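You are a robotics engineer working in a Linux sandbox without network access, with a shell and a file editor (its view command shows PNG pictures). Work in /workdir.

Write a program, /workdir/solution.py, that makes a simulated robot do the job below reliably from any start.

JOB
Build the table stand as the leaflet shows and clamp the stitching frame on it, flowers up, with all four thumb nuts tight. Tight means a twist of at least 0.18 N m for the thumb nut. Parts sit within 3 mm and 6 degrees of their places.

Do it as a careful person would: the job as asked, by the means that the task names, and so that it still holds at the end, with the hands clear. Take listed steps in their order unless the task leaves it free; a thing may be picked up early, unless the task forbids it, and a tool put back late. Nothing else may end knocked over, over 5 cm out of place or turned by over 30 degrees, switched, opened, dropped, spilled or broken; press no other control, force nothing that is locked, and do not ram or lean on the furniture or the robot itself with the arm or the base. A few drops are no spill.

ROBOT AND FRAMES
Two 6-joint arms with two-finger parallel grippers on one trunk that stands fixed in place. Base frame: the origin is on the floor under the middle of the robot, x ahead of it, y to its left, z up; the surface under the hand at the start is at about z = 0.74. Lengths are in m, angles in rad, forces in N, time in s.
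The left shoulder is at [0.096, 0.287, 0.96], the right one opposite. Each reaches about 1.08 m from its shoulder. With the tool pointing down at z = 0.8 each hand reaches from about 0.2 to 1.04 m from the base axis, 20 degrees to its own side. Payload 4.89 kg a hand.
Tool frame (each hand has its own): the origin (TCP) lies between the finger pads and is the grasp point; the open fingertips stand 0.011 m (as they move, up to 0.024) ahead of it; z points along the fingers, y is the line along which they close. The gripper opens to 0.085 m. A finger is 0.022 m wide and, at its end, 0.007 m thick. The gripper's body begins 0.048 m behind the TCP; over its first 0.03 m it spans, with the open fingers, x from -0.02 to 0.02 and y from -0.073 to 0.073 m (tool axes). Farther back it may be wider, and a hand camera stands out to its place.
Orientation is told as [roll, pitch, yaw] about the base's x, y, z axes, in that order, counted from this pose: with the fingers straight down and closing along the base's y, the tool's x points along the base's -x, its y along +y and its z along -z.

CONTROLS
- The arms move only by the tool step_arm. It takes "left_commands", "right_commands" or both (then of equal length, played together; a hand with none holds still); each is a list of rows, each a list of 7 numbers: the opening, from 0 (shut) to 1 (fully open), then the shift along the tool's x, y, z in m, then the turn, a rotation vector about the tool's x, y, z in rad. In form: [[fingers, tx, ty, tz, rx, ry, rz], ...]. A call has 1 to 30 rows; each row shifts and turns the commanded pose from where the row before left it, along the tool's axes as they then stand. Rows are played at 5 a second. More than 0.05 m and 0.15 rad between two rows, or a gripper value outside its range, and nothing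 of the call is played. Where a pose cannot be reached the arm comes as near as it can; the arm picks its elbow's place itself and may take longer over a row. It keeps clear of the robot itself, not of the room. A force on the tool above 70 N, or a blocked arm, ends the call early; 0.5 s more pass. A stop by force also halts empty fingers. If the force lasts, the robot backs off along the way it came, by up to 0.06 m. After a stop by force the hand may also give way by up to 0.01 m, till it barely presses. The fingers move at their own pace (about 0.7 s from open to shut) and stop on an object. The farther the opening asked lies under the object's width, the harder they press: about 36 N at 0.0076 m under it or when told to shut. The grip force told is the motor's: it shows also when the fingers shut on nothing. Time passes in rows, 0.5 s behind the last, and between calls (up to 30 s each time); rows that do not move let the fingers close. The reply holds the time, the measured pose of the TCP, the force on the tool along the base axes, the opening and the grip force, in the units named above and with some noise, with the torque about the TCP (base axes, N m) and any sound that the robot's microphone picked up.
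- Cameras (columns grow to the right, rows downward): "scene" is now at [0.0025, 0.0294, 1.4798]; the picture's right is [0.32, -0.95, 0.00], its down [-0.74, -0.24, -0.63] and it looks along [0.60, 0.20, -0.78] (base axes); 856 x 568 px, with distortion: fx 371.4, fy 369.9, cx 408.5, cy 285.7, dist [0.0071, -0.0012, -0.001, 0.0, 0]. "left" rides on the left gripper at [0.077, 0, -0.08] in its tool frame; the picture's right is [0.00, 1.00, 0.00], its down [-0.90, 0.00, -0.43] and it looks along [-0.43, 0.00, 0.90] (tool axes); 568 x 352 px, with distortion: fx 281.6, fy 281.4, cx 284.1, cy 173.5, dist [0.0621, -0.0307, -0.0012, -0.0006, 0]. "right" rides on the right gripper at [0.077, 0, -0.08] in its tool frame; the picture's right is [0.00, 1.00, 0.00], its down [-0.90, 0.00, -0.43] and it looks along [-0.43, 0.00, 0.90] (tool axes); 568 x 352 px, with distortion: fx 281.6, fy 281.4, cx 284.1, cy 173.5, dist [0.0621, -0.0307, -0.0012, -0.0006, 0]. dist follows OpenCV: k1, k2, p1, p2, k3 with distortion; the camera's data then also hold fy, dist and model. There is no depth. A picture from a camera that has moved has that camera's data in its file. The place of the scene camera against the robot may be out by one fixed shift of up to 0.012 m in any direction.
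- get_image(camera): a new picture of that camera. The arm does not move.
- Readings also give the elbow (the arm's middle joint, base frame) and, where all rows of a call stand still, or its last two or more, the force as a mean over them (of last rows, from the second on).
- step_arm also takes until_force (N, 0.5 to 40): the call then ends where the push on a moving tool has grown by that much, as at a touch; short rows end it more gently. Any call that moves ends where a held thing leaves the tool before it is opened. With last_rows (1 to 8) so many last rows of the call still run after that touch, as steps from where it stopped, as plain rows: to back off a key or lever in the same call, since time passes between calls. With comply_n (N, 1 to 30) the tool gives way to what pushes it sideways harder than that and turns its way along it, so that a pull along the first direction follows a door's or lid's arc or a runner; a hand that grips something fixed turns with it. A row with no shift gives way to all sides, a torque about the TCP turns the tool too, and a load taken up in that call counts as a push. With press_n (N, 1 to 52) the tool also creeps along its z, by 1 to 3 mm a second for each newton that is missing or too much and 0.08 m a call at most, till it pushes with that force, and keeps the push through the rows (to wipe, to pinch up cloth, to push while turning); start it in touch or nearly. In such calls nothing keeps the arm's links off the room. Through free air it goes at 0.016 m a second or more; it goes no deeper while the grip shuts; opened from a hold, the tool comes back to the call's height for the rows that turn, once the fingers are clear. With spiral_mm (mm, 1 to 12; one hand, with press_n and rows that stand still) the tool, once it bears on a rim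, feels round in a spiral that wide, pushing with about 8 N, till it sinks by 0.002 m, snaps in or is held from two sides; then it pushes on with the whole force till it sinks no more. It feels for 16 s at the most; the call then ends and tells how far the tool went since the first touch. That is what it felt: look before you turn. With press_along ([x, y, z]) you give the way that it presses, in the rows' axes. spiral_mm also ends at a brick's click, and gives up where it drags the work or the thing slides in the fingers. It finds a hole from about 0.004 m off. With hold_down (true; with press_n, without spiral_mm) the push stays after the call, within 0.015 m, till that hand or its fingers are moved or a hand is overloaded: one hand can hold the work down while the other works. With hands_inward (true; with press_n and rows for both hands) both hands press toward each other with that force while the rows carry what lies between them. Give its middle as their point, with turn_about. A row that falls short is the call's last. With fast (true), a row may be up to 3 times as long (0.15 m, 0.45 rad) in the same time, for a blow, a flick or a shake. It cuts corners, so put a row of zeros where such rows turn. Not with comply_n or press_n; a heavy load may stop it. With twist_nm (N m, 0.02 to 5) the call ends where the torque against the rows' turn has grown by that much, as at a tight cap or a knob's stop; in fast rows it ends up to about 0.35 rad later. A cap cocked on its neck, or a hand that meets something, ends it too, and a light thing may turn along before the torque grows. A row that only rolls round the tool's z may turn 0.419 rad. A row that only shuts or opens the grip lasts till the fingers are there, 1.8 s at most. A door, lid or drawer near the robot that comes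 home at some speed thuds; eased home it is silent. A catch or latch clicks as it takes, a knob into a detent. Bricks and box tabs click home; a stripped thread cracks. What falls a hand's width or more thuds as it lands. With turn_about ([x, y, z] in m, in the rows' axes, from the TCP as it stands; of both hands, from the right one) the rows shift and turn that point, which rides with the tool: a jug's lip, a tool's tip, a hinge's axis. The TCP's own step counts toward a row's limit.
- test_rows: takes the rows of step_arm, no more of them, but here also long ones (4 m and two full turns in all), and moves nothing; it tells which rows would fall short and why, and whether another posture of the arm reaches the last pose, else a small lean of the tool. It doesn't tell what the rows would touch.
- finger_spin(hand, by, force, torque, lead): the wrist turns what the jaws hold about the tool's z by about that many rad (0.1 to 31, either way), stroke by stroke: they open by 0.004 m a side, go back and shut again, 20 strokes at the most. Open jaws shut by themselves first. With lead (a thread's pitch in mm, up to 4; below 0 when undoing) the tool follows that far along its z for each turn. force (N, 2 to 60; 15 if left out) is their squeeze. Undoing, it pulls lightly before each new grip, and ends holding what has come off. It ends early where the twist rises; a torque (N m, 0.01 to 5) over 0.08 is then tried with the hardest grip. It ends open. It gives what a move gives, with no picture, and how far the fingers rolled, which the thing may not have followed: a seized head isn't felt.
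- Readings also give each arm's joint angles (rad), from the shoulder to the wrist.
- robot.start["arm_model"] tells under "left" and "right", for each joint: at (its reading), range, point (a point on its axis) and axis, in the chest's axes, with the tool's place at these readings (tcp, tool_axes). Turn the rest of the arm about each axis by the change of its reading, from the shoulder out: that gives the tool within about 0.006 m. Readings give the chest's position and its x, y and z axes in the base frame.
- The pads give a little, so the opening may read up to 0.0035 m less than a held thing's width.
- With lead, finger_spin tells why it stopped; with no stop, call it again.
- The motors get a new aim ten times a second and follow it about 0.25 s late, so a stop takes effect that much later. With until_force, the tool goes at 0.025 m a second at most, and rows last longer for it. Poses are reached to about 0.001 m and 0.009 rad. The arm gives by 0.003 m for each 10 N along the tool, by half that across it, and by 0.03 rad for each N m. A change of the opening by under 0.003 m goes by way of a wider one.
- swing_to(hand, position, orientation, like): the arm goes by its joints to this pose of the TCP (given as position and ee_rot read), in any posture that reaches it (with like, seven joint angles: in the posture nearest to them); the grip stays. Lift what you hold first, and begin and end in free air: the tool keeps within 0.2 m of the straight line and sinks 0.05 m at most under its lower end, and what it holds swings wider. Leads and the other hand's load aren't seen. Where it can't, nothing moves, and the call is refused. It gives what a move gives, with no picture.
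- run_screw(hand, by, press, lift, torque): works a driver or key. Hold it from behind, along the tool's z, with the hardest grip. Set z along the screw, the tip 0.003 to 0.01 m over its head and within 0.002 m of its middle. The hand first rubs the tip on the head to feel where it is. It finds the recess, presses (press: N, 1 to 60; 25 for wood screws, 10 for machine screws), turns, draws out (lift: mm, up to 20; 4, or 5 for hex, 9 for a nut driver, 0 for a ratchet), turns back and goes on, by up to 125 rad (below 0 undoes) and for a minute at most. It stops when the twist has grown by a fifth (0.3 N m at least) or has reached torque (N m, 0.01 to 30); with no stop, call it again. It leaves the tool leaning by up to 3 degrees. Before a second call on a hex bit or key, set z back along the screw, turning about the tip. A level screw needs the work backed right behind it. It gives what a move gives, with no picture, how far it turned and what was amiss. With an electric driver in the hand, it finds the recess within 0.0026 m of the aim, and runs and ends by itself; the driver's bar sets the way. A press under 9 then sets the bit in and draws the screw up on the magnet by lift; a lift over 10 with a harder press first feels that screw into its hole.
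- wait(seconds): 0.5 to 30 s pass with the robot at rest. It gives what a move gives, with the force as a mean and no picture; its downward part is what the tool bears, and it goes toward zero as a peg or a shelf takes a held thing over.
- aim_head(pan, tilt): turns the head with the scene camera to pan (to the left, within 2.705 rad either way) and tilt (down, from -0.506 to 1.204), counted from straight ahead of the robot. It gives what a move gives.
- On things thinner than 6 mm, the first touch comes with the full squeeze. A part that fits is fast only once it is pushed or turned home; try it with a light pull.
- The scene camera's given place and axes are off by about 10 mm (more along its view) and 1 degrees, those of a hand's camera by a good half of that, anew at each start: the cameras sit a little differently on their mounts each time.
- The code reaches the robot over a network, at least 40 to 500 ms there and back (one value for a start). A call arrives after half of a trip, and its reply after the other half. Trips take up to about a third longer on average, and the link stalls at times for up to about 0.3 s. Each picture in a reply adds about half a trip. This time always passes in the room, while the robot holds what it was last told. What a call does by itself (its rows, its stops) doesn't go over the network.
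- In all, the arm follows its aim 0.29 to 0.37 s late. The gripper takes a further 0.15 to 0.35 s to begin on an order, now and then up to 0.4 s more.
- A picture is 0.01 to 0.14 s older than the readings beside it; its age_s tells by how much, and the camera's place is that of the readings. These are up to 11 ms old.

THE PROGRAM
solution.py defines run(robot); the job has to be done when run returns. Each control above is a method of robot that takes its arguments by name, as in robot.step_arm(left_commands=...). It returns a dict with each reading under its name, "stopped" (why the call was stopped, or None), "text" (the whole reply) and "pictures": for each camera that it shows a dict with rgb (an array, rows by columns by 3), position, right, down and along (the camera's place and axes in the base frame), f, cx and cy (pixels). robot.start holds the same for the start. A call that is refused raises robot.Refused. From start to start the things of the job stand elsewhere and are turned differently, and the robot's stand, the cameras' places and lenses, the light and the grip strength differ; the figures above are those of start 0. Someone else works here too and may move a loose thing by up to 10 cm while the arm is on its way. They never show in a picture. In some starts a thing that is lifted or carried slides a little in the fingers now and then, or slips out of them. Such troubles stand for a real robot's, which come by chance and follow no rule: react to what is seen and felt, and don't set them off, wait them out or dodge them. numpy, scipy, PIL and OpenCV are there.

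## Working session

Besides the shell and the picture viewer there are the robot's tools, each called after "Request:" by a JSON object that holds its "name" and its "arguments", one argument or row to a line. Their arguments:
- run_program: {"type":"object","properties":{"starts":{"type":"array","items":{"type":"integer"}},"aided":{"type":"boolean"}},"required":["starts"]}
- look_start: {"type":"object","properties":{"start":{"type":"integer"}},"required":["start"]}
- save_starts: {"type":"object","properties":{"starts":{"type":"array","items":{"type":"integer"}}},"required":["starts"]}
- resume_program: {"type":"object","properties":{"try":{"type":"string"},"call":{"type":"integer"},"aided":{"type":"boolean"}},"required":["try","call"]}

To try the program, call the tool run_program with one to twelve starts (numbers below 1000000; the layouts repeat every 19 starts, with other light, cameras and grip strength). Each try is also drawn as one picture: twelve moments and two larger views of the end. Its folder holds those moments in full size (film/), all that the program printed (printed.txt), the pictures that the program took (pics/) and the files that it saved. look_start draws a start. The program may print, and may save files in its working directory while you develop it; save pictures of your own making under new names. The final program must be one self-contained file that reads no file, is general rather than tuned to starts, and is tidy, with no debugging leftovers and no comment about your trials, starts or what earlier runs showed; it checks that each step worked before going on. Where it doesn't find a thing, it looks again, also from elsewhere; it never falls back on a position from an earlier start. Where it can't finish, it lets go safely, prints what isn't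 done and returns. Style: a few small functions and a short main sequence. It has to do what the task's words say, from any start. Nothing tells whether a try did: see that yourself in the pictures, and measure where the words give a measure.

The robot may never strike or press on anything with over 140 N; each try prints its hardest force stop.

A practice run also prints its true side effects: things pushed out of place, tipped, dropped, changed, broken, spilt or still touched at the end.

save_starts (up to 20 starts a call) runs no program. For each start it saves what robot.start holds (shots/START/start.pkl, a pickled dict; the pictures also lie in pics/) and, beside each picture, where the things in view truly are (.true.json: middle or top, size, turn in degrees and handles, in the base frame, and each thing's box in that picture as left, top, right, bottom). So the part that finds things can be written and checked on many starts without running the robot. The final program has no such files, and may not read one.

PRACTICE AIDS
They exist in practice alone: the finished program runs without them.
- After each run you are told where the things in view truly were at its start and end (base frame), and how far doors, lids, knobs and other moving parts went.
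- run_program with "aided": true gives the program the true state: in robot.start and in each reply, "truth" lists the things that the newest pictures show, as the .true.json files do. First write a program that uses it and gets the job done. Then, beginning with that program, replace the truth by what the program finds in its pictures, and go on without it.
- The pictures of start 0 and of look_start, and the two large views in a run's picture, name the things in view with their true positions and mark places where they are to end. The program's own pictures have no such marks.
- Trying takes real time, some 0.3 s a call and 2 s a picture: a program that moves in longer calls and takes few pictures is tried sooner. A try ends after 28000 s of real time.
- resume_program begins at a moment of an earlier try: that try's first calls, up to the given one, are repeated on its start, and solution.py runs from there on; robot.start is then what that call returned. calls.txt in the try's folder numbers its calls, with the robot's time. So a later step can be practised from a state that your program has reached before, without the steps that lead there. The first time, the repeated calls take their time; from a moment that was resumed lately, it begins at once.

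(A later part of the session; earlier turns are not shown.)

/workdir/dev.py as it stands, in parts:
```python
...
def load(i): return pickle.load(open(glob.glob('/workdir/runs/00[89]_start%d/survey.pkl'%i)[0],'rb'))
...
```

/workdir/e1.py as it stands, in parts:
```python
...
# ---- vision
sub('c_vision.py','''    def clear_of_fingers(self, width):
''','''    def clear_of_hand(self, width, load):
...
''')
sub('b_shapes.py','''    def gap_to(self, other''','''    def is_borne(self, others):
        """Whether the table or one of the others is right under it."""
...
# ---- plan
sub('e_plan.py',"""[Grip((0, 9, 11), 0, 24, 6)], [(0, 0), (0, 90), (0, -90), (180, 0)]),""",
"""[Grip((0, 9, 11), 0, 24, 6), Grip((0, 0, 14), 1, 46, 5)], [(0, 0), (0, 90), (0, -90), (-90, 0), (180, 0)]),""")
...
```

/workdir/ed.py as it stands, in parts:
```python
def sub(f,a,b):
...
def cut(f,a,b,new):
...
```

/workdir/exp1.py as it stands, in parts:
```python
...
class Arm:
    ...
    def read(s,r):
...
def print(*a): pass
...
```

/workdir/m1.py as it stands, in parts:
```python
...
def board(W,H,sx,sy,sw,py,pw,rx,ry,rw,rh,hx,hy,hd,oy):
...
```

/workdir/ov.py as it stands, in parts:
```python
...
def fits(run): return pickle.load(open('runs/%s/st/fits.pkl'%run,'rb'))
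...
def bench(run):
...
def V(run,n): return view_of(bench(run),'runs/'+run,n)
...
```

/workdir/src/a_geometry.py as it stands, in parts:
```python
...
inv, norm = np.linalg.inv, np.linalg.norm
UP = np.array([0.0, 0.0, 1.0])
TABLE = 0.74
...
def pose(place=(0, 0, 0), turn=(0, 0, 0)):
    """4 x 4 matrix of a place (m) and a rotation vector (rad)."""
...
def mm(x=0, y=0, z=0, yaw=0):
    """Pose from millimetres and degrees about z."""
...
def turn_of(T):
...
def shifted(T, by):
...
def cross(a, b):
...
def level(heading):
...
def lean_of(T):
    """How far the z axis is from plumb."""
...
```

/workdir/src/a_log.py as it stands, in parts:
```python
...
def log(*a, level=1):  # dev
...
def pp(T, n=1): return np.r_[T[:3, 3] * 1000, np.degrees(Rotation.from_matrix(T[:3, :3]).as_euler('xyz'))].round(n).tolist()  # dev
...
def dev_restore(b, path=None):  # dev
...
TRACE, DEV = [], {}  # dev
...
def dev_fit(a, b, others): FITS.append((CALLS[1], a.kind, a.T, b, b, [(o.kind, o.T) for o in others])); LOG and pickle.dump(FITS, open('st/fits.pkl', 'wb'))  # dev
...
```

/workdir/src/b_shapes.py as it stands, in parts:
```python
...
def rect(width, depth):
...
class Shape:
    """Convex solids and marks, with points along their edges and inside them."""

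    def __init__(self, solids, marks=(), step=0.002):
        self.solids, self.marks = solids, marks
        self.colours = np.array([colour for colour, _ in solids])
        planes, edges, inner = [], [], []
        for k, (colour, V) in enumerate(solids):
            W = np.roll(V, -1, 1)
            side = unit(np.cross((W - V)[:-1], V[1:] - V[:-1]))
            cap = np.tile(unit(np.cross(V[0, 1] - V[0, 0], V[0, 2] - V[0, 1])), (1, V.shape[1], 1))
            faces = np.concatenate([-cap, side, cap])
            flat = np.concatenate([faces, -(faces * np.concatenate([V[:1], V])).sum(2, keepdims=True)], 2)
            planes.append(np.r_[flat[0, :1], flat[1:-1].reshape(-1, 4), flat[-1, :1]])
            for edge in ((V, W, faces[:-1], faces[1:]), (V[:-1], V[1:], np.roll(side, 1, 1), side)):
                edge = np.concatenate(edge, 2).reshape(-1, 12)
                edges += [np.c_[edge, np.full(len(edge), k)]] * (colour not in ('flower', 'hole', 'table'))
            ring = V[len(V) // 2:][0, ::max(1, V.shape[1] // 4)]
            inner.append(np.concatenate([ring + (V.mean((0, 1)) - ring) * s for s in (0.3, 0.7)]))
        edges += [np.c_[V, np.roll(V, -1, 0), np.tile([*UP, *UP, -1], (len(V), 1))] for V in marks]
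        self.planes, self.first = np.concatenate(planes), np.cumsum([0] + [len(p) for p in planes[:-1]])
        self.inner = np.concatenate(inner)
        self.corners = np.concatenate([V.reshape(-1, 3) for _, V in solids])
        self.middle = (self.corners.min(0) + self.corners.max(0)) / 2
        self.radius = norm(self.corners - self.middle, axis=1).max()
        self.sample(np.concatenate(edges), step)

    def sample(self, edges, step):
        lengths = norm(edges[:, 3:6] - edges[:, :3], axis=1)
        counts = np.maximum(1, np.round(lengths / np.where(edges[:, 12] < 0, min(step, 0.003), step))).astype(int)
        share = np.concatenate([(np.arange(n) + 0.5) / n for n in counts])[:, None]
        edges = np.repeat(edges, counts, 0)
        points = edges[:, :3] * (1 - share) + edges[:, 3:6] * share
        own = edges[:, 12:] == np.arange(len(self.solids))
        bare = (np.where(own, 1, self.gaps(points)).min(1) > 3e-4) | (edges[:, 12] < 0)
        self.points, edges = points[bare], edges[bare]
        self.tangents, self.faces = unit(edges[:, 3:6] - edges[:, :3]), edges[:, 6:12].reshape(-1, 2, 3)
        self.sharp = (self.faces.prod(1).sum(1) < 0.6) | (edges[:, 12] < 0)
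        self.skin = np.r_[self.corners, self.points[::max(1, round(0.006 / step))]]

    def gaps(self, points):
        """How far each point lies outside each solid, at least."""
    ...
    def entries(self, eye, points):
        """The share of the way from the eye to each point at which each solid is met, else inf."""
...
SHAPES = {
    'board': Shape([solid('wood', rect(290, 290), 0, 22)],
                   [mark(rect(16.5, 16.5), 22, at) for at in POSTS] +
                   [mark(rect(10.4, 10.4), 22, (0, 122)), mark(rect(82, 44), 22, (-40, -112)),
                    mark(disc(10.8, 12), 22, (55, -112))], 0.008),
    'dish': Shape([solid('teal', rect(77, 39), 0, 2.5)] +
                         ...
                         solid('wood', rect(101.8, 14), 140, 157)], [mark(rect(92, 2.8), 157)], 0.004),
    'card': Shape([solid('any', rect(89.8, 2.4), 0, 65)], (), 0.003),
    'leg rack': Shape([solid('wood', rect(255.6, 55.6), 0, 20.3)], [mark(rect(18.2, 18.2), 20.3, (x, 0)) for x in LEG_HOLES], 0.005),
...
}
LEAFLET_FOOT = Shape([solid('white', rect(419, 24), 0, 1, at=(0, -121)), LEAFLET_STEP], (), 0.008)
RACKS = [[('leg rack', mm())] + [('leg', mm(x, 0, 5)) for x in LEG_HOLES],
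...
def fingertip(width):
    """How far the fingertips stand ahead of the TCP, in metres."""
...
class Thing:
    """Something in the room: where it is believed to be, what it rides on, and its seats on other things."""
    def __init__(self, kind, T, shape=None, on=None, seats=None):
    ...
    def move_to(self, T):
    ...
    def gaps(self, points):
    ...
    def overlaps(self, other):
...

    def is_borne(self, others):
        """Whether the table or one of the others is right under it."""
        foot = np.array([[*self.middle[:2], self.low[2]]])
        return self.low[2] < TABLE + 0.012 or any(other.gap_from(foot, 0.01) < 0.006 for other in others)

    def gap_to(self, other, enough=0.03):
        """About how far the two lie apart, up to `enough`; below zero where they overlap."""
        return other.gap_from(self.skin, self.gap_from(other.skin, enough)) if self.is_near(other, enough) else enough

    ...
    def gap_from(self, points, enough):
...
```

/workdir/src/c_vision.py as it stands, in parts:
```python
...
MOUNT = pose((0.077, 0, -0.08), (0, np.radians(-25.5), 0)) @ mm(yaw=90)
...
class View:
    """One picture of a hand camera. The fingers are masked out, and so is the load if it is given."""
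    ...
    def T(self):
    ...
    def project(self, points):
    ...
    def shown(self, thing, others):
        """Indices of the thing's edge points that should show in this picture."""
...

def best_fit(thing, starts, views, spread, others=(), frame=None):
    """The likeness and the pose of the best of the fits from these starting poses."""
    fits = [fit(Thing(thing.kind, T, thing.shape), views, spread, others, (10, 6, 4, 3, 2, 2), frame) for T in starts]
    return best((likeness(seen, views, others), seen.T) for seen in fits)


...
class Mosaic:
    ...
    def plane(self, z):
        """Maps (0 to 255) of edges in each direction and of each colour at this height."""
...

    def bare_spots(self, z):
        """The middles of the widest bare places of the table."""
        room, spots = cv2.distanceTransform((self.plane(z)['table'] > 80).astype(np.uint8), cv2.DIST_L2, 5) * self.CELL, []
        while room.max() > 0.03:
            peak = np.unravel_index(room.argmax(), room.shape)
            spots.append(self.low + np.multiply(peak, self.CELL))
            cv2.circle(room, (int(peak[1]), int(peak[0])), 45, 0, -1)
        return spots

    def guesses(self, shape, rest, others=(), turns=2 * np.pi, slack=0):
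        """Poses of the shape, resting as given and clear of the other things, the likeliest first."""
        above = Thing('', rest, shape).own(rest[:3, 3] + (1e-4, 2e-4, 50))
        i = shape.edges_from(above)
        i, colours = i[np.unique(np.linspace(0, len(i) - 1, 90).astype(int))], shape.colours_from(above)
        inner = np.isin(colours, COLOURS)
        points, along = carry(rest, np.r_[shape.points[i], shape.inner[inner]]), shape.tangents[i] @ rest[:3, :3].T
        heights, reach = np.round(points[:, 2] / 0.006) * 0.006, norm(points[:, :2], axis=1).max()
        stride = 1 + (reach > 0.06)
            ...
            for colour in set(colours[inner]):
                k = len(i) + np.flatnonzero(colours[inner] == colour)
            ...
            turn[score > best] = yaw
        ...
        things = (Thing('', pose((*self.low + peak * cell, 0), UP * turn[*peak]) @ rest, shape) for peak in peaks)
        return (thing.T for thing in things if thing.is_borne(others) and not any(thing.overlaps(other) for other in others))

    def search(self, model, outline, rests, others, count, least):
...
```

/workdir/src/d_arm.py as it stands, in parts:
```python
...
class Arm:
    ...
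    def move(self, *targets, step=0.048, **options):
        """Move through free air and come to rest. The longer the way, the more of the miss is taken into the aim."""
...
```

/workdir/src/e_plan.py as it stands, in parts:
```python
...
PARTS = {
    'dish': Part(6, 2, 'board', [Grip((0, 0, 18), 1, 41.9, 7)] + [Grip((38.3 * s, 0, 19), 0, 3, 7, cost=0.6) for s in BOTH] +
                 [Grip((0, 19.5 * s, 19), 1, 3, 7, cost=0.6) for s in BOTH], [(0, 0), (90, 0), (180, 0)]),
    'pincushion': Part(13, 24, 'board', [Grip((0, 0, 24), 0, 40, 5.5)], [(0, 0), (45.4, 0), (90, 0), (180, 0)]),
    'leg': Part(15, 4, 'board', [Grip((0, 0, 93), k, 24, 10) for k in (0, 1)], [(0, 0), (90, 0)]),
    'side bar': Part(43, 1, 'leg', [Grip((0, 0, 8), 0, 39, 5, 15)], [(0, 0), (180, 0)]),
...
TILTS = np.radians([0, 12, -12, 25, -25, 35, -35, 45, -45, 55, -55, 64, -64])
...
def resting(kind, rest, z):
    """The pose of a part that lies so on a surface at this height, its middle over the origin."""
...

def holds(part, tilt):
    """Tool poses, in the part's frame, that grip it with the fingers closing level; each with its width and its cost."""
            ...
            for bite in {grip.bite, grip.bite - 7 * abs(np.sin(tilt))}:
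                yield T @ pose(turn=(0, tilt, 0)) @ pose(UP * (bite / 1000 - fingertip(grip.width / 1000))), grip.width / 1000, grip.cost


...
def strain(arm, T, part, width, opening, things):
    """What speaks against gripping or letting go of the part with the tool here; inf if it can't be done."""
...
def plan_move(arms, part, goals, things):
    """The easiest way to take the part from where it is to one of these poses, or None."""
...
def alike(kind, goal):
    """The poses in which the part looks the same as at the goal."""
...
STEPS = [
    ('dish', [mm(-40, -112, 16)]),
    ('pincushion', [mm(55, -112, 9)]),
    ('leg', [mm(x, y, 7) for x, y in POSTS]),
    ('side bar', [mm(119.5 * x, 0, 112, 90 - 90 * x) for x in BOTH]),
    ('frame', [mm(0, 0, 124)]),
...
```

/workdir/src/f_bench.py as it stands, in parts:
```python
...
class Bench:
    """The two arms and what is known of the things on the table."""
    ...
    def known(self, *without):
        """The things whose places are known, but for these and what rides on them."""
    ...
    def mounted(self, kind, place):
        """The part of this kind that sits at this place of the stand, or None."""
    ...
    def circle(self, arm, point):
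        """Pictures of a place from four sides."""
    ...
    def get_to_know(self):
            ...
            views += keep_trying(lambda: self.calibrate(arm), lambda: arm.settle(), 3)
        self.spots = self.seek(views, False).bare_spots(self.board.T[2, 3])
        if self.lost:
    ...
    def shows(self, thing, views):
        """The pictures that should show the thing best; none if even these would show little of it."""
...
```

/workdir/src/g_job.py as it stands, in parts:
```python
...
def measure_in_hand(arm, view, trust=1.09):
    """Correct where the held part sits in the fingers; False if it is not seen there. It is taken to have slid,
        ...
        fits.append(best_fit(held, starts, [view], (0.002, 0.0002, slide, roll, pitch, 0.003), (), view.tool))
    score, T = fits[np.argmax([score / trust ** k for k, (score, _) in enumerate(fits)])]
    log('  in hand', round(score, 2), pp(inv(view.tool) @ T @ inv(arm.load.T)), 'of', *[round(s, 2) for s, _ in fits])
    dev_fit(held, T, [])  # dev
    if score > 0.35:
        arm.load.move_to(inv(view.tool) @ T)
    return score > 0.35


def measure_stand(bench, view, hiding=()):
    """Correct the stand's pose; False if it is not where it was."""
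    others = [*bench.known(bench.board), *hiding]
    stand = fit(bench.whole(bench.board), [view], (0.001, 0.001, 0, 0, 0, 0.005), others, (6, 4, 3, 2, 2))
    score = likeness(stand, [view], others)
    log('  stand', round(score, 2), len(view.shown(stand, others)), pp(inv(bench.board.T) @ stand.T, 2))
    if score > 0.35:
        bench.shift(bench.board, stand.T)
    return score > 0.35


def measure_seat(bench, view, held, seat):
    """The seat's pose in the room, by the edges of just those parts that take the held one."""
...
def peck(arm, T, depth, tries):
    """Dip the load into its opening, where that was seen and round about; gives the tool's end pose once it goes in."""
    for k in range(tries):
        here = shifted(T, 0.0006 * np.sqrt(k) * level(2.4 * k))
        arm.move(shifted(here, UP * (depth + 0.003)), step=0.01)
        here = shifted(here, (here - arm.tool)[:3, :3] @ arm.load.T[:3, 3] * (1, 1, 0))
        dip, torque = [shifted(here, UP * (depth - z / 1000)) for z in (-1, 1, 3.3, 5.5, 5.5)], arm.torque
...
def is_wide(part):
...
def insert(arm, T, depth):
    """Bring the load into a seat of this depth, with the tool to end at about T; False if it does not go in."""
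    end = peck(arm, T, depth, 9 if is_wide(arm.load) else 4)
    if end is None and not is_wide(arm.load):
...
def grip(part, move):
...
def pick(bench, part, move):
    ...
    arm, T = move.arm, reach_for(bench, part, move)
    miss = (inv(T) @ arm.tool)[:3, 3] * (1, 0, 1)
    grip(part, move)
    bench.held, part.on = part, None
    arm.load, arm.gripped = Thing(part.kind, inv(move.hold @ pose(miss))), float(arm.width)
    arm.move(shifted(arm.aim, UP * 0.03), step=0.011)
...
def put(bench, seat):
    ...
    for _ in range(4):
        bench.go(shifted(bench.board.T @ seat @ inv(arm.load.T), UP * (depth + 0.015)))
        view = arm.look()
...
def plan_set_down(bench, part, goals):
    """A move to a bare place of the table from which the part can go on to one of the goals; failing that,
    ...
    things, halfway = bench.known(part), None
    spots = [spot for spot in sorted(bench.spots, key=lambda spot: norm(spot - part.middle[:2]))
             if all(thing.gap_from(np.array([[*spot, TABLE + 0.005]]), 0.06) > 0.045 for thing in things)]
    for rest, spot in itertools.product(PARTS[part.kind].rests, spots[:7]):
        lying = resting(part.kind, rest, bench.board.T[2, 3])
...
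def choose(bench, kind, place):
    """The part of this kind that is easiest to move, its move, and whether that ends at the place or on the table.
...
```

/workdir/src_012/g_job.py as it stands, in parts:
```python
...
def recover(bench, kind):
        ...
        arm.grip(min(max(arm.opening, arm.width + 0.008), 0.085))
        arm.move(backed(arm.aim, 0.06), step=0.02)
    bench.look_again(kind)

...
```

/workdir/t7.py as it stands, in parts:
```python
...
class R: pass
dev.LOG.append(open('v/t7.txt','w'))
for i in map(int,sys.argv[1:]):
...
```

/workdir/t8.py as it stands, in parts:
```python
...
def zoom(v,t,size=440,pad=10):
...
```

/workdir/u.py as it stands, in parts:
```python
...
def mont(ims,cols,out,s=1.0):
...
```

```bash
cd /workdir && export OMP_NUM_THREADS=1 OPENBLAS_NUM_THREADS=1; cat > t13.py <<'E'
from ov import *
import dev,io,re
for s in sys.argv[1:]:
    run='012_start'+s; b=bench(run); line=[]; tags=[]
    L=open('runs/%s/log.txt'%run).read().split('\n'); pic=None; H=[]
    for l in L:
        if l.startswith('      pic'): pic=int(l.split()[1])
        if l.startswith('  in hand'): H.append(pic)
    F={f[0]:f for f in fits(run)}; t0=time.time()
    for n in H:
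        if n not in F: continue
        v=V(run,n); f=F[n]; arm=b.arms[0]; arm.load=Thing(f[1],inv(v.tool)@f[2])
        out=[]; dev.log=lambda *a,**k:out.append(a); dev.dev_fit=lambda *a:0
        measure_in_hand(arm,v); a=out[0]; p=a[2]
        line.append('%d:%s %d/%d/%d'%(n,f[1].split()[-1][:4],*[100*x for x in a[4:]])+(' [%.1f %.1f %.0f]'%(p[0],p[2],p[4]) if p[2] or abs(p[0])>1.2 else ''))
    print(s,' | '.join(line),'t %.1f'%((time.time()-t0)/len(H)))
E
python t13.py 0 3 5 7 8 13
```

```text
0 22:dish 64/65/68 | 25:pinc 74/77/78 | 28:leg 73/76/79 | 31:leg 78/78/79 | 34:leg 68/71/69 | 37:leg 80/79/80 | 40:bar 83/84/84 | 43:bar 81/83/83 | 46:fram 78/78/78 | 49:clam 83/84/84 | 52:clam 82/82/83 | 55:clam 78/80/83 [-1.8 0.0 -0] | 58:clam 79/80/84 | 61:nut 70/74/76 | 69:nut 68/68/68 | 72:nut 59/61/62 | 75:nut 77/77/79 | 77:nut 70/72/72 | 80:post 85/86/86 | 83:card 73/81/80 [-3.5 9.4 0] t 0.5
3 22:dish 61/69/71 [-0.1 0.6 -0] | 25:pinc 72/73/73 | 26:pinc 73/74/74 | 29:leg 78/79/80 | 32:leg 76/82/81 | 35:leg 64/66/66 | 38:leg 65/65/66 | 41:bar 72/73/75 | 44:bar 74/74/75 | 47:fram 67/76/75 [0.5 9.1 0] | 50:clam 86/86/86 | 53:clam 73/73/75 | 56:clam 84/86/86 | 59:clam 76/76/79 | 62:nut 71/70/72 | 65:nut 70/71/71 | 68:nut 71/71/72 | 77:nut 68/72/72 | 80:post 84/84/87 t 0.5
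5 22:dish 51/52/57 | 25:pinc 77/78/77 | 28:leg 70/71/73 | 31:leg 62/62/61 | 32:leg 70/71/72 | 33:leg 71/72/73 | 36:leg 71/70/71 | 39:leg 72/73/72 | 42:bar 68/63/64 | 45:bar 34/57/80 [-0.2 5.0 3] | 47:bar 74/74/77 [-1.4 -0.0 -0] | 50:fram 71/71/71 | 53:clam 83/84/83 | 56:clam 77/77/77 | 59:clam 74/75/84 | 64:clam 38/50/81 [1.0 2.1 -5] | 69:clam 56/56/82 [1.6 1.5 -4] | 72:clam 74/72/77 | 76:nut 47/57/69 [1.4 -1.5 -7] | 79:nut 71/69/69 | 97:nut 77/77/76 | 100:nut 55/56/56 t 0.4
7 22:dish 75/76/78 | 25:pinc 59/61/64 | 28:leg 75/75/76 | 31:leg 71/72/72 | 34:leg 54/54/55 | 37:leg 69/68/73 | 40:bar 72/74/74 | 43:bar 69/70/71 | 46:fram 71/76/74 | 49:clam 82/82/82 | 52:clam 75/79/78 | 55:clam 79/79/80 | 58:clam 77/78/79 | 61:nut 56/56/62 | 64:nut 72/73/73 | 82:nut 79/81/81 | 85:nut 62/63/62 t 0.4
8 22:dish 56/59/60 | 25:pinc 60/72/72 [-0.9 -1.4 0] | 28:leg 71/71/72 | 31:leg 64/76/76 [-0.8 6.2 0] | 32:leg 63/74/77 [0.1 5.9 0] | 33:leg 70/72/77 | 36:leg 72/73/76 | 39:leg 71/74/80 [-1.4 -0.0 -0] | 40:leg 64/71/78 [-2.4 0.6 4] | 43:bar 78/78/79 | 46:bar 82/82/83 | 49:fram 54/56/71 [-0.8 3.3 3] | 52:clam 85/85/85 | 55:clam 83/83/84 | 58:clam 67/77/83 [1.0 -1.6 0] | 61:clam 76/78/78 | 64:nut 74/76/76 | 68:nut 41/60/64 [0.2 -2.8 0] | 71:nut 70/70/71 | 74:nut 46/65/63 [-0.7 4.6 -0] | 82:post 75/81/82 | 83:post 71/81/83 [0.3 -4.8 0] | 84:post 69/72/76 | 89:post 70/71/81 | 90:post 71/72/79 t 0.4
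13 22:dish 66/65/71 | 25:pinc 70/74/75 | 26:pinc 70/76/77 [0.8 -1.4 -0] | 27:pinc 68/69/75 | 32:pinc 70/70/76 | 33:pinc 64/69/77 [-1.2 -1.1 4] | 34:pinc 61/74/77 [1.8 -1.9 0] | 39:pinc 61/61/62 | 40:pinc 62/62/62 | 41:pinc 63/63/61 | 46:pinc 35/36/38 | 51:pinc 36/37/36 | 56:pinc 38/40/39 | 61:pinc 37/39/38 t 0.4
```

```bash
cd /workdir && export OMP_NUM_THREADS=1 OPENBLAS_NUM_THREADS=1; cat > t5.py <<'E'
from dev import *
class R: pass
def sim(b,only=None):
    line=[]
    show=lambda m,p:'%s%.1f%s'%(m.arm.side[0].upper(),m.cost,'' if max(lean_of(p.T@m.hold),lean_of(m.goal@m.hold))<.1 else '/%d,%d'%(np.degrees(lean_of(p.T@m.hold)),np.degrees(lean_of(m.goal@m.hold))))
    for kind,gs in STEPS:
        line.append(kind.split()[-1][:4])
        for g in sorted(gs,key=lambda T:-norm((b.board.T@T)[:3,3]-b.arms[0].foot)):
            if b.mounted(kind,g): continue
            for _ in range(3):
                try: p,m,direct=choose(b,kind,g)
                except Setback: line.append('NONE'); break
                if m.cost>.7 or not direct or _: line.append(show(m,p) if direct else 'via(%s %d)'%(show(m,p),np.degrees(np.arccos(m.goal[2,2]))))
                p.move_to(m.goal); p.on=b.board if direct else None
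                if direct: break
    return line
def fresh(i):
    o,s=load(i); r=R(); r.start=s; b=Bench(r); dev_restore(b,'v/bench%d.pkl'%i)
    b.spots+=[t.middle[:2] for t in b.known() if t.kind in PARTS and not t.on]; return b
if __name__=='__main__':
  for i in map(int,sys.argv[1:]):
    t0=time.time(); print(i,' '.join(sim(fresh(i))),'t',round(time.time()-t0),flush=True)
E
(python t5.py 1 13 18 3 16 7 0 5 8 > v/a.txt 2>&1 &  python t5.py 14 11 12 2 4 6 9 10 15 17 > v/b.txt 2>&1; wait); cat v/a.txt v/b.txt
```

```text
1 dish pinc via(L1.4/34,55 89) L1.6/45,45 leg bar fram clam L1.1/12,12 nut post card R0.8/25,24 t 53
13 dish L0.7 pinc R1.3/24,24 leg bar fram clam L1.0/12,12 via(L1.3/12,12 0) L0.3 nut post L1.1/34,34 card L1.3/34,34 t 23
18 dish pinc L1.5/54,35 leg bar fram clam nut NONE post card t 16
3 dish pinc leg bar fram clam nut post card L0.8/24,25 t 16
16 dish pinc leg bar fram clam R1.0 nut post card t 19
7 dish L0.7 pinc R0.7/11,12 leg bar fram clam nut post card t 16
0 dish pinc leg bar fram clam nut post card L0.7/12,12 t 15
5 dish L0.7 pinc leg bar via(L0.6 0) L0.3 fram clam L0.8/12,12 R1.2/12,12 nut post card t 20
8 dish pinc leg bar fram clam nut post card t 20
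14 dish L0.7 pinc leg bar fram clam L1.2/24,25 NONE nut post card t 22
11 dish L0.7 pinc leg bar fram clam nut post card t 17
12 dish pinc leg bar fram clam L1.2/25,25 nut post L1.0/24,25 card t 21
2 dish pinc leg bar fram clam nut NONE post card t 73
4 dish pinc leg bar fram clam R1.1/12,12 nut post card t 18
6 dish pinc leg bar fram clam L0.8/12,12 nut post card t 20
9 dish L0.7 pinc leg bar fram clam nut post card t 22
10 dish pinc leg bar fram clam nut post L0.8/24,25 card L1.1/24,25 t 17
15 dish pinc leg bar fram clam nut post card t 17
17 dish L0.7 pinc leg bar fram clam L1.2/24,25 nut post card L0.7/24,25 t 15
```

```bash
cd /workdir && export OMP_NUM_THREADS=1 OPENBLAS_NUM_THREADS=1; cat > t14.py <<'E'
from ov import *
ims=[]
for a in sys.argv[1:]:
    s,n=a.split(':'); run='012_start'+s; n=int(n); v=V(run,n); f=[f for f in fits(run) if f[0]==n][0]; held=Thing(f[1],f[2])
    for spread,turns in (((.002,.0002,0,.002,0,.003),(0,)),((.002,.0002,0,.002,.05,.003),(0,-.04,.04))):
        sc,T=best_fit(held,[v.tool@pose(turn=(0,t,0))@inv(v.tool)@held.T for t in turns],[v],spread,(),v.tool)
        p=pp(inv(v.tool)@T@inv(held.T)@v.tool); tip=(inv(v.tool)@T)[:3,3]-(inv(v.tool)@held.T)[:3,3]
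        im=zoom(v,Thing(f[1],T),400,6); cv2.putText(im,'%s %.2f x%.1f p%.1f tip%.1f'%(a,sc,p[0],p[4],tip[0]*1000),(3,14),0,.5,(255,255,0),1); ims.append(im)
mont(ims,4,'v/s.png',1)
E
python t14.py 8:39 0:34 8:82 8:89 0:83 0:80
```

```text
(no output)
```

View /workdir/v/s.png

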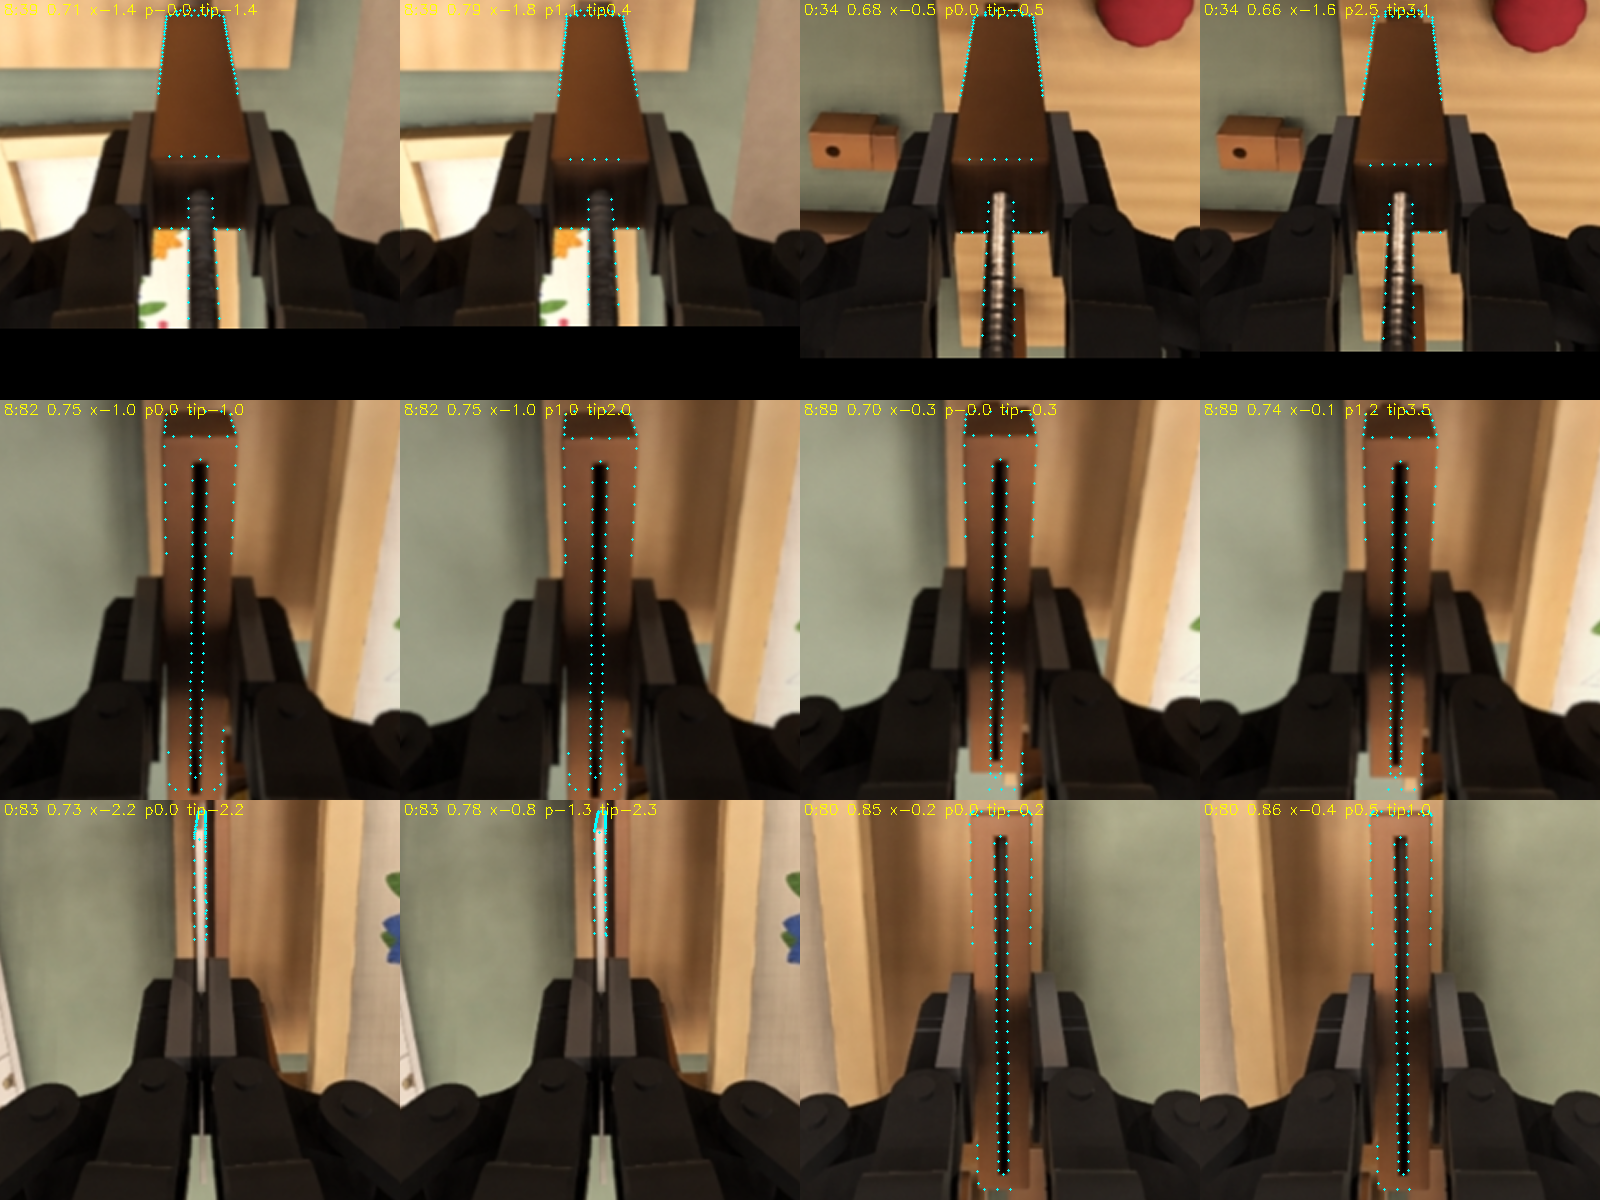

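```bash
cd /workdir && export OMP_NUM_THREADS=1 OPENBLAS_NUM_THREADS=1; cat > e3.py <<'E'
from ed import *
sub('b_shapes.py',"rect(89.8, 2.4)","rect(89.8, 2.1)")
sub('b_shapes.py',"def __init__(self, solids, marks=(), step=0.002):","def __init__(self, solids, marks=(), step=0.002, below=np.inf):")
sub('b_shapes.py',"self.sample(np.concatenate(edges), step)","self.sample(np.concatenate(edges), step, below)")
sub('b_shapes.py',"def sample(self, edges, step):","def sample(self, edges, step, below):")
sub('b_shapes.py',"bare = (np.where(own, 1, self.gaps(points)).min(1) > 3e-4) | (edges[:, 12] < 0)","bare = ((np.where(own, 1, self.gaps(points)).min(1) > 3e-4) | (edges[:, 12] < 0)) & (points[:, 2] < below)")
sub('b_shapes.py',"LEAFLET_FOOT =","TIPS = {kind: Shape(SHAPES[kind].solids, (), 0.001, z) for kind, z in (('leg', 0.02), ('chart post', 0.02), ('pincushion', 0.014))}\nLEAFLET_FOOT =")
sub('c_vision.py',"def best_fit(thing, starts, views, spread, others=(), frame=None):","def best_fit(thing, starts, views, spread, others=(), frame=None, reaches=(10, 6, 4, 3, 2, 2)):")
sub('c_vision.py',"others, (10, 6, 4, 3, 2, 2), frame) for T in starts]","others, reaches, frame) for T in starts]")
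sub('e_plan.py','''                yield T @ pose(turn=(0, tilt, 0)) @ pose(UP * (bite / 1000 - fingertip(grip.width / 1000))), grip.width / 1000, grip.cost
''','''                hold = T @ pose(turn=(0, tilt, 0)) @ pose(UP * (bite / 1000 - fingertip(grip.width / 1000)))
                yield hold, grip.width / 1000, grip.cost + 0.5 * (part.kind in TIPS and not shows_tip(part.shape, hold))
''')
sub('e_plan.py','''def holds(part, tilt):''','''def shows_tip(shape, hold):
    """Whether the hand's camera sees the lower end of a part that is held so."""
    return (shape.entries((hold @ MOUNT)[:3, 3], shape.solids[0][1][0] + 0.003 * UP).min(1) > 1).any()


def holds(part, tilt):''')
sub('g_job.py','''    score, T = fits[np.argmax([score / trust ** k for k, (score, _) in enumerate(fits)])]
''','''    sideways = [norm((T @ inv(arm.load.T) - view.tool)[:2, 3]) for _, T in fits]
    score, T = fits[np.argmax([score / trust ** k / (1 + (sideways[k] / 0.005) ** 4) for k, (score, _) in enumerate(fits)])]
''')
sub('g_job.py','''    if score > 0.35:
        arm.load.move_to(inv(view.tool) @ T)
    return score > 0.35
''','''    if score > 0.35:
        arm.load.move_to(inv(view.tool) @ T)
        if held.kind in TIPS:
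            measure_tip(arm, view)
    return score > 0.35


def measure_tip(arm, view):
    """Correct the held part's swing in the fingers by its lower end alone, if that shows."""
    tip, lever = Thing(arm.load.kind, view.tool @ arm.load.T, TIPS[arm.load.kind]), norm(arm.load.T[:3, 3])
    starts = [view.tool @ pose(turn=(0, swing / lever, 0)) @ arm.load.T for swing in np.linspace(-0.005, 0.005, 9)]
    score, T = best_fit(tip, starts, [view], (0, 0, 0, 0.0003 / lever, 0.002 / lever, 0), (), view.tool, (2, 2, 2))
    log('  tip', round(score, 2), len(view.shown(tip, ())), (inv(view.tool) @ T - arm.load.T)[:3, 3] * 1000)
    dev_fit(tip, T, [])  # dev
    if score > 0.5:
        arm.load.move_to(inv(view.tool) @ T)
''')
sub('g_job.py','''    for k in range(tries):
        here = shifted(T, 0.0006 * np.sqrt(k) * level(2.4 * k))
''','''    across, along = 0.0005 * T[:3, 1], (0.0005 + 0.005 * norm(arm.load.T[:3, 3])) * np.cross(T[:3, 1], UP)
    for k in range(tries):
        here = shifted(T, np.sqrt(k) * (along * np.cos(2.4 * k) + across * np.sin(2.4 * k)))
''')
sub('g_job.py','''    miss = (inv(T) @ arm.tool)[:3, 3] * (1, 0, 1)
''','''    miss = pose((inv(T) @ arm.tool)[:3, 3] * (1, 0, 1), turn_of(inv(T) @ arm.tool) * (0, 1, 0))
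''')
sub('g_job.py',"inv(move.hold @ pose(miss))","inv(move.hold @ miss)")
sub('g_job.py',"UP * (depth + 0.015)))","UP * (depth + 0.06)))")
sub('g_job.py',"end = peck(arm, T, depth, 9 if is_wide(arm.load) else 4)","end = peck(arm, T, depth, 9 if is_wide(arm.load) else DEV.get('pecks', 6))")
sub('g_job.py',"step=0.01)\n        here = shifted(here, (here","step=0.02)\n        here = shifted(here, (here")
E
python e3.py; cat > t15.py <<'E'
from t5 import *
for i,kind in ((18,'thumb nut'),(2,'thumb nut'),(14,'toe clamp')):
    b=fresh(i); sim(b)
    for p in b.known():
        if p.kind==kind and p.on is None:
            print(i,kind,pp(inv(b.board.T)@p.T,0),pp(p.T,0)); things=b.known(p)
            for arm in b.arms:
                ok=[(round(np.degrees(t)),round(c,1)) for t in TILTS for c in [min((strain(arm,p.T@h,p,w,w+.009,things) for h,w,_ in holds(p,t)),default=np.inf)] if c<9]
                print('  ',arm.side,ok)
E
python t15.py
```

```text
2 thumb nut [688.0, -45.0, 16.0, 180.0, 0.0, 98.0] [554.0, -422.0, 756.0, 180.0, 0.0, 9.0]
   left []
   right []
14 toe clamp [261.0, 212.0, 0.0, 0.0, 0.0, -31.0] [856.0, 6.0, 739.0, 0.0, 0.0, -122.0]
   left []
   right [(12, np.float64(0.3)), (-12, np.float64(0.3)), (25, np.float64(0.4)), (-25, np.float64(0.4)), (35, np.float64(0.5)), (-35, np.float64(0.5)), (45, np.float64(0.8))]
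```

```bash
cd /workdir && export OMP_NUM_THREADS=1 OPENBLAS_NUM_THREADS=1; sed -i "s#open('v/t7.txt','w')#open('v/t7_%s.txt'%sys.argv[1],'w')#" t7.py; (python t7.py 2 0 1 3 4 5 6 7 8 9 > v/a.txt 2>&1 &  python t7.py 18 10 11 12 13 14 15 16 17 > v/b.txt 2>&1; wait); cat v/a.txt v/b.txt; grep -h "thumb nut" v/t7_2.txt v/t7_18.txt | sed 's/, 7[0-9.]*, [-0-9., ]*\]/]/g' | cut -c1-200
```

```text
2 lost [] spots 54 t31
0 lost [] spots 52 t24
1 lost [] spots 49 t23
3 lost [] spots 43 t23
4 lost [] spots 49 t27
5 lost [] spots 47 t23
6 lost [] spots 45 t28
7 lost [] spots 55 t25
8 lost [] spots 59 t22
9 lost [] spots 52 t20
18 lost ['thumb nut'] spots 63 t33
10 lost [] spots 45 t25
11 lost [] spots 48 t24
12 lost [] spots 45 t23
13 lost [] spots 46 t26
14 lost [] spots 50 t23
15 lost [] spots 52 t29
16 lost [] spots 54 t23
17 lost [] spots 49 t22
  search thumb nut 17 [(0.79, [443.0, 15.0]), (0.79, [391.0, 6.0]), (0.73, [374.0, 290.0])]
  search thumb nut 11 [(0.57, [553.0, -422.0])]
  search thumb nut 5 [(0.78, [452.0, 69.0]), (0.73, [615.0, -10.0]), (0.72, [452.0, 169.0]), (0.61, [506.0, -158.0])]
  search thumb nut 5 [(0.81, [403.0, -147.0]), (0.76, [520.0, -53.0]), (0.75, [392.0, 154.0]), (0.64, [475.0, -186.0])]
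  search thumb nut 5 [(0.84, [452.0, 412.0]), (0.79, [442.0, 18.0]), (0.77, [481.0, -71.0]), (0.75, [547.0, 40.0])]
  search thumb nut 5 [(0.81, [393.0, 170.0]), (0.79, [443.0, -227.0]), (0.76, [411.0, 229.0]), (0.62, [553.0, -225.0])]
  search thumb nut 5 [(0.8, [428.0, -55.0]), (0.8, [438.0, -193.0]), (0.79, [390.0, -184.0]), (0.77, [500.0, -114.0])]
  search thumb nut 5 [(0.83, [452.0, -68.0]), (0.81, [420.0, 17.0]), (0.76, [388.0, 143.0]), (0.67, [474.0, -207.0])]
  search thumb nut 5 [(0.83, [444.0, -111.0]), (0.81, [407.0, 112.0]), (0.8, [386.0, -81.0]), (0.8, [410.0, -13.0])]
  search thumb nut 5 [(0.81, [425.0, -116.0]), (0.76, [446.0, -182.0]), (0.74, [515.0, -277.0]), (0.74, [444.0, -303.0])]
  search thumb nut 5 [(0.8, [383.0, 34.0]), (0.76, [439.0, -2.0]), (0.75, [389.0, 248.0]), (0.72, [590.0, -237.0])]
  search thumb nut 17 [(0.76, [354.0, -61.0]), (0.76, [350.0, -122.0]), (0.67, [353.0, 95.0])]
  search thumb nut 11 []
  search thumb nut 5 [(0.77, [477.0, -61.0]), (0.73, [619.0, -233.0]), (0.69, [513.0, -187.0]), (0.69, [481.0, 241.0])]
  search thumb nut 5 [(0.8, [399.0, -75.0]), (0.8, [372.0]), (0.78, [354.0, 251.0]), (0.68, [504.0, -233.0])]
  search thumb nut 5 [(0.82, [536.0, -133.0]), (0.81, [527.0, -11.0]), (0.8, [513.0, 47.0]), (0.71, [552.0, -197.0])]
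  search thumb nut 5 [(0.76, [619.0, 32.0]), (0.75, [493.0, 95.0]), (0.7, [505.0, 236.0]), (0.63, [561.0, -182.0])]
  search thumb nut 5 [(0.82, [540.0, -35.0]), (0.8, [623.0, -188.0]), (0.8, [452.0, 398.0]), (0.7, [473.0, -196.0])]
  search thumb nut 5 [(0.8, [445.0, -258.0]), (0.78, [460.0, -108.0]), (0.76, [459.0, -180.0]), (0.76, [383.0, -329.0])]
  search thumb nut 5 [(0.73, [429.0, -40.0]), (0.73, [635.0, -219.0]), (0.71, [442.0, 69.0]), (0.7, [494.0, -64.0])]
  search thumb nut 5 [(0.82, [415.0, -55.0]), (0.79, [432.0, -151.0]), (0.62, [557.0, -226.0]), (0.6, [504.0, -200.0])]
```

```bash
cd /workdir && export OMP_NUM_THREADS=1 OPENBLAS_NUM_THREADS=1; cat > t16.py <<'E'
from t5 import *
ims=[]
for i in map(int,sys.argv[1:]):
    b=fresh(i); o,s=load(i)
    vs=[View(p,b.arms[side!='left'].camera,.085) for t,side,p,_ in o if t=='survey']
    nuts=[t for t in b.known() if t.kind=='thumb nut']
    for v in [v for v in vs if v.T[1,3]<.3 and v.T[0,3]<.62][:6]:
        im=np.clip(v.image,0,255).astype('uint8').copy()
        for p in v.project(np.array([t.middle for t in nuts])): cv2.circle(im,(int(p[0]),int(p[1])),14,(255,0,255),1)
        ims.append(im)
mont(ims,3,'v/s.png',1)
E
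python t16.py 2 18
```

```text
(no output)
```

View /workdir/v/s.png

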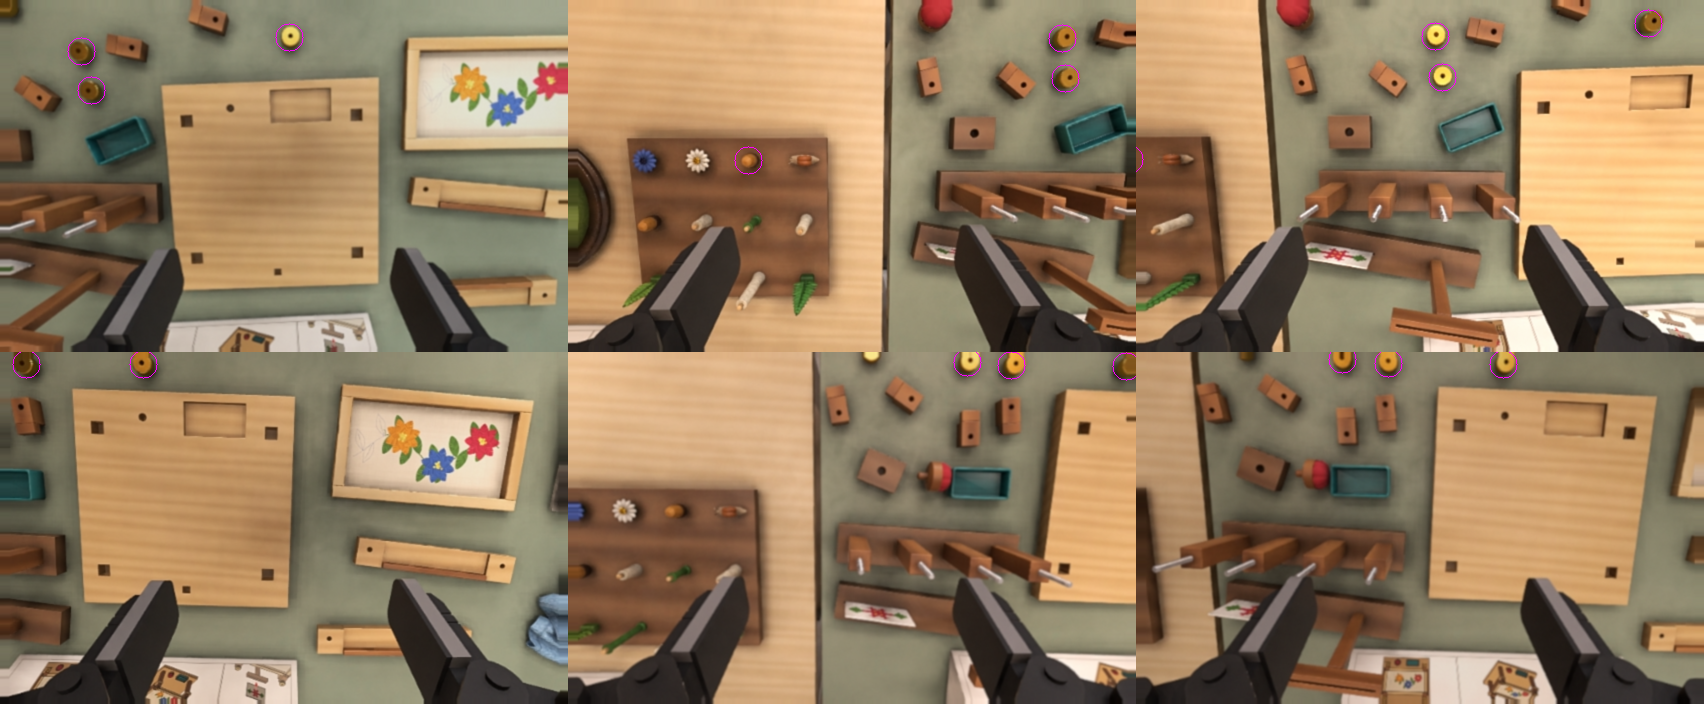

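```bash
cd /workdir && export OMP_NUM_THREADS=1 OPENBLAS_NUM_THREADS=1; cat > e4.py <<'E'
from ed import *
cut('b_shapes.py','    def is_borne(self','    def gap_to(self','')
sub('c_vision.py','''        return (thing.T for thing in things if thing.is_borne(others) and not any(thing.overlaps(other) for other in others))
''','''        return (thing.T for thing in things if self.is_borne(thing, others) and not any(thing.overlaps(other) for other in others))
''')
sub('c_vision.py','''    def guesses(self''','''    def is_borne(self, thing, others):
        """Whether the thing lies on this table, rather than on the next one, or on one of the others."""
        low, high = np.maximum((np.array([thing.low[:2] - 0.04, thing.high[:2] + 0.04]) - self.low) / self.CELL, 0).astype(int)
        if thing.low[2] < TABLE + 0.012 and (self.plane(TABLE)['table'][low[0]:high[0], low[1]:high[1]] > 80).sum() > 50:
            return True
        return any(other.gap_from(np.array([[*thing.middle[:2], thing.low[2]]]), 0.01) < 0.006 for other in others)

    def guesses(self''')
sub('c_vision.py','def bare_spots(self, z):','def bare_spots(self):')
sub('c_vision.py',"(self.plane(z)['table'] > 80).astype","(self.plane(TABLE)['table'] > 80).astype")
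sub('f_bench.py','.bare_spots(self.board.T[2, 3])','.bare_spots()')
sub('g_job.py','key=lambda spot: norm(spot - part.middle[:2]))','key=lambda spot: norm(spot - part.middle[:2]) + norm(spot - goals[0, :2, 3]))')
sub('g_job.py','spots[:7]','spots[:16]')
E
python e4.py; cat > t17.py <<'E'
from t5 import *
rng=np.random.default_rng(int(sys.argv[1]))
for i in map(int,sys.argv[2:]):
    b=fresh(i); out=[]
    for kind,gs in STEPS[:5]:
        for g in gs:
            p=next(t for t in b.known() if t.kind==kind and t.on is not b.board); p.move_to(b.board.T@g); p.on=b.board
    for kind in ('toe clamp','thumb nut')*6:
        p=next(t for t in b.known() if t.kind==kind); T0=p.T
        while 1:
            p.move_to(b.board.T@mm(*rng.uniform(-230,230,2),0,rng.uniform(0,360)))
            if p.T[0,3]>.34 and all(p.gap_to(t)>.009 for t in b.known(p)): break
        t0=time.time()
        try: 
            goals=alike(kind,b.board.T@STEPS[5+(kind=='thumb nut')][1][rng.integers(4)])
            r='d' if plan_move(b.arms,p,goals,b.known()) else 'v' if plan_set_down(b,p,goals) else 'NONE%s'%pp(inv(b.board.T)@p.T,0)[:2]+'gap%d'%(1000*p.gap_to(b.board,.1))
        finally: p.move_to(T0)
        out.append(kind[4]+':'+r+('(%d)'%(time.time()-t0) if time.time()-t0>5 else ''))
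    print(i,*out,flush=True)
E
(python t5.py 14 1 13 5 > v/a.txt 2>&1; python t17.py 1 13 4 >> v/a.txt 2>&1 ) & python t17.py 0 0 7 12 10 > v/b.txt 2>&1; wait; cat v/a.txt v/b.txt
```

```text
14 dish L0.7 pinc R1.0/24,25 leg bar fram clam L1.2/24,25 NONE nut post card t 25
1 dish pinc via(L1.3/45,45 89) R1.7/45,45 leg bar fram clam L1.1/12,12 nut post card R0.8/24,24 t 83
13 dish L0.7 pinc R1.5/24,24 leg R0.9/24,24 bar fram clam L1.0/12,12 via(L1.3/12,12 0) R1.9/25,24 nut post L1.1/34,34 card L1.3/34,34 t 17
5 dish L0.7 pinc leg bar via(L0.6 0) L0.3 fram clam L0.8/12,12 R1.2/12,12 nut post card t 16
13 c:d b:v c:d b:v c:d b:v(8) c:d b:v c:d b:d c:d b:v
4 c:v b:d c:d b:d c:d b:d c:v b:d c:d b:v c:d b:v
0 c:d b:d c:d b:d c:NONE[229.0, 221.0]gap69(7) b:d c:d b:d c:d b:d c:d b:d
7 c:d b:d c:d b:v c:d b:v c:d b:d c:d b:d c:d b:NONE[172.0, -13.0]gap13(56)
12 c:d b:d c:d b:d c:d b:d c:d b:d c:d b:d c:v b:d
10 c:d b:d c:d b:d c:d b:v c:d b:d c:d b:d c:d b:d
```

```bash
cd /workdir && export OMP_NUM_THREADS=1 OPENBLAS_NUM_THREADS=1; cat > t15.py <<'E'
from t5 import *
b=fresh(14); kind='toe clamp'
for k,gs in STEPS[:6]:
    for g in sorted(gs,key=lambda T:-norm((b.board.T@T)[:3,3]-b.arms[0].foot)):
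        try: p,m,d=choose(b,k,g); p.move_to(m.goal); p.on=b.board
        except Setback: break
p=next(t for t in b.known() if t.kind==kind and not t.on); goals=alike(kind,b.board.T@g); things=b.known(p); print(pp(p.T),pp(goals[0]))
spots=[s for s in sorted(b.spots,key=lambda s:norm(s-p.middle[:2])+norm(s-goals[0,:2,3])) if all(t.gap_from(np.array([[*s,TABLE+.005]]),.06)>.045 for t in things)]
for s in spots[:30]:
    stops=np.array([pose((*s,0),UP*np.pi/6*k)@resting(kind,(0,0),.739) for k in range(12)])
    m=plan_move(b.arms,p,stops,things); n=m and plan_move(b.arms,Thing(kind,m.goal),goals,things)
    print(s,m and round(m.cost,1),n and round(n.cost,1),end=' | ')
E
python t15.py
```

```text
[856.3, 5.8, 739.2, 0.0, 0.0, -121.8] [562.2, 385.6, 867.2, 0.0, 0.0, 89.4]
[0.62 0.07] None None | [ 0.86 -0.06] None None | [0.66 0.46] None None | [ 0.62 -0.02] None None | [ 0.62 -0.02] None None | [ 0.9  -0.11] None None | [ 0.9  -0.11] None None | [0.8  0.49] None None | [0.48 0.01] None None | [ 1.   -0.07] None None | [ 0.86 -0.17] None None | [0.78 0.58] None None | [ 0.5 -0.1] None None | [ 0.5 -0.1] None None | [0.56 0.59] None None | [0.56 0.59] None None | [0.7 0.6] None None | [0.7 0.6] None None | [0.97 0.46] None None | [ 0.98 -0.16] None None | [0.85 0.6 ] None None | [0.85 0.6 ] None None | [ 1.08 -0.12] None None | [0.94 0.57] None None | [0.45 0.63] None None | [1.03 0.53] None None | [1.1  0.47] None None | [0.93 0.66] None None | [1.01 0.62] None None | [0.86 0.72] None None | 
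```

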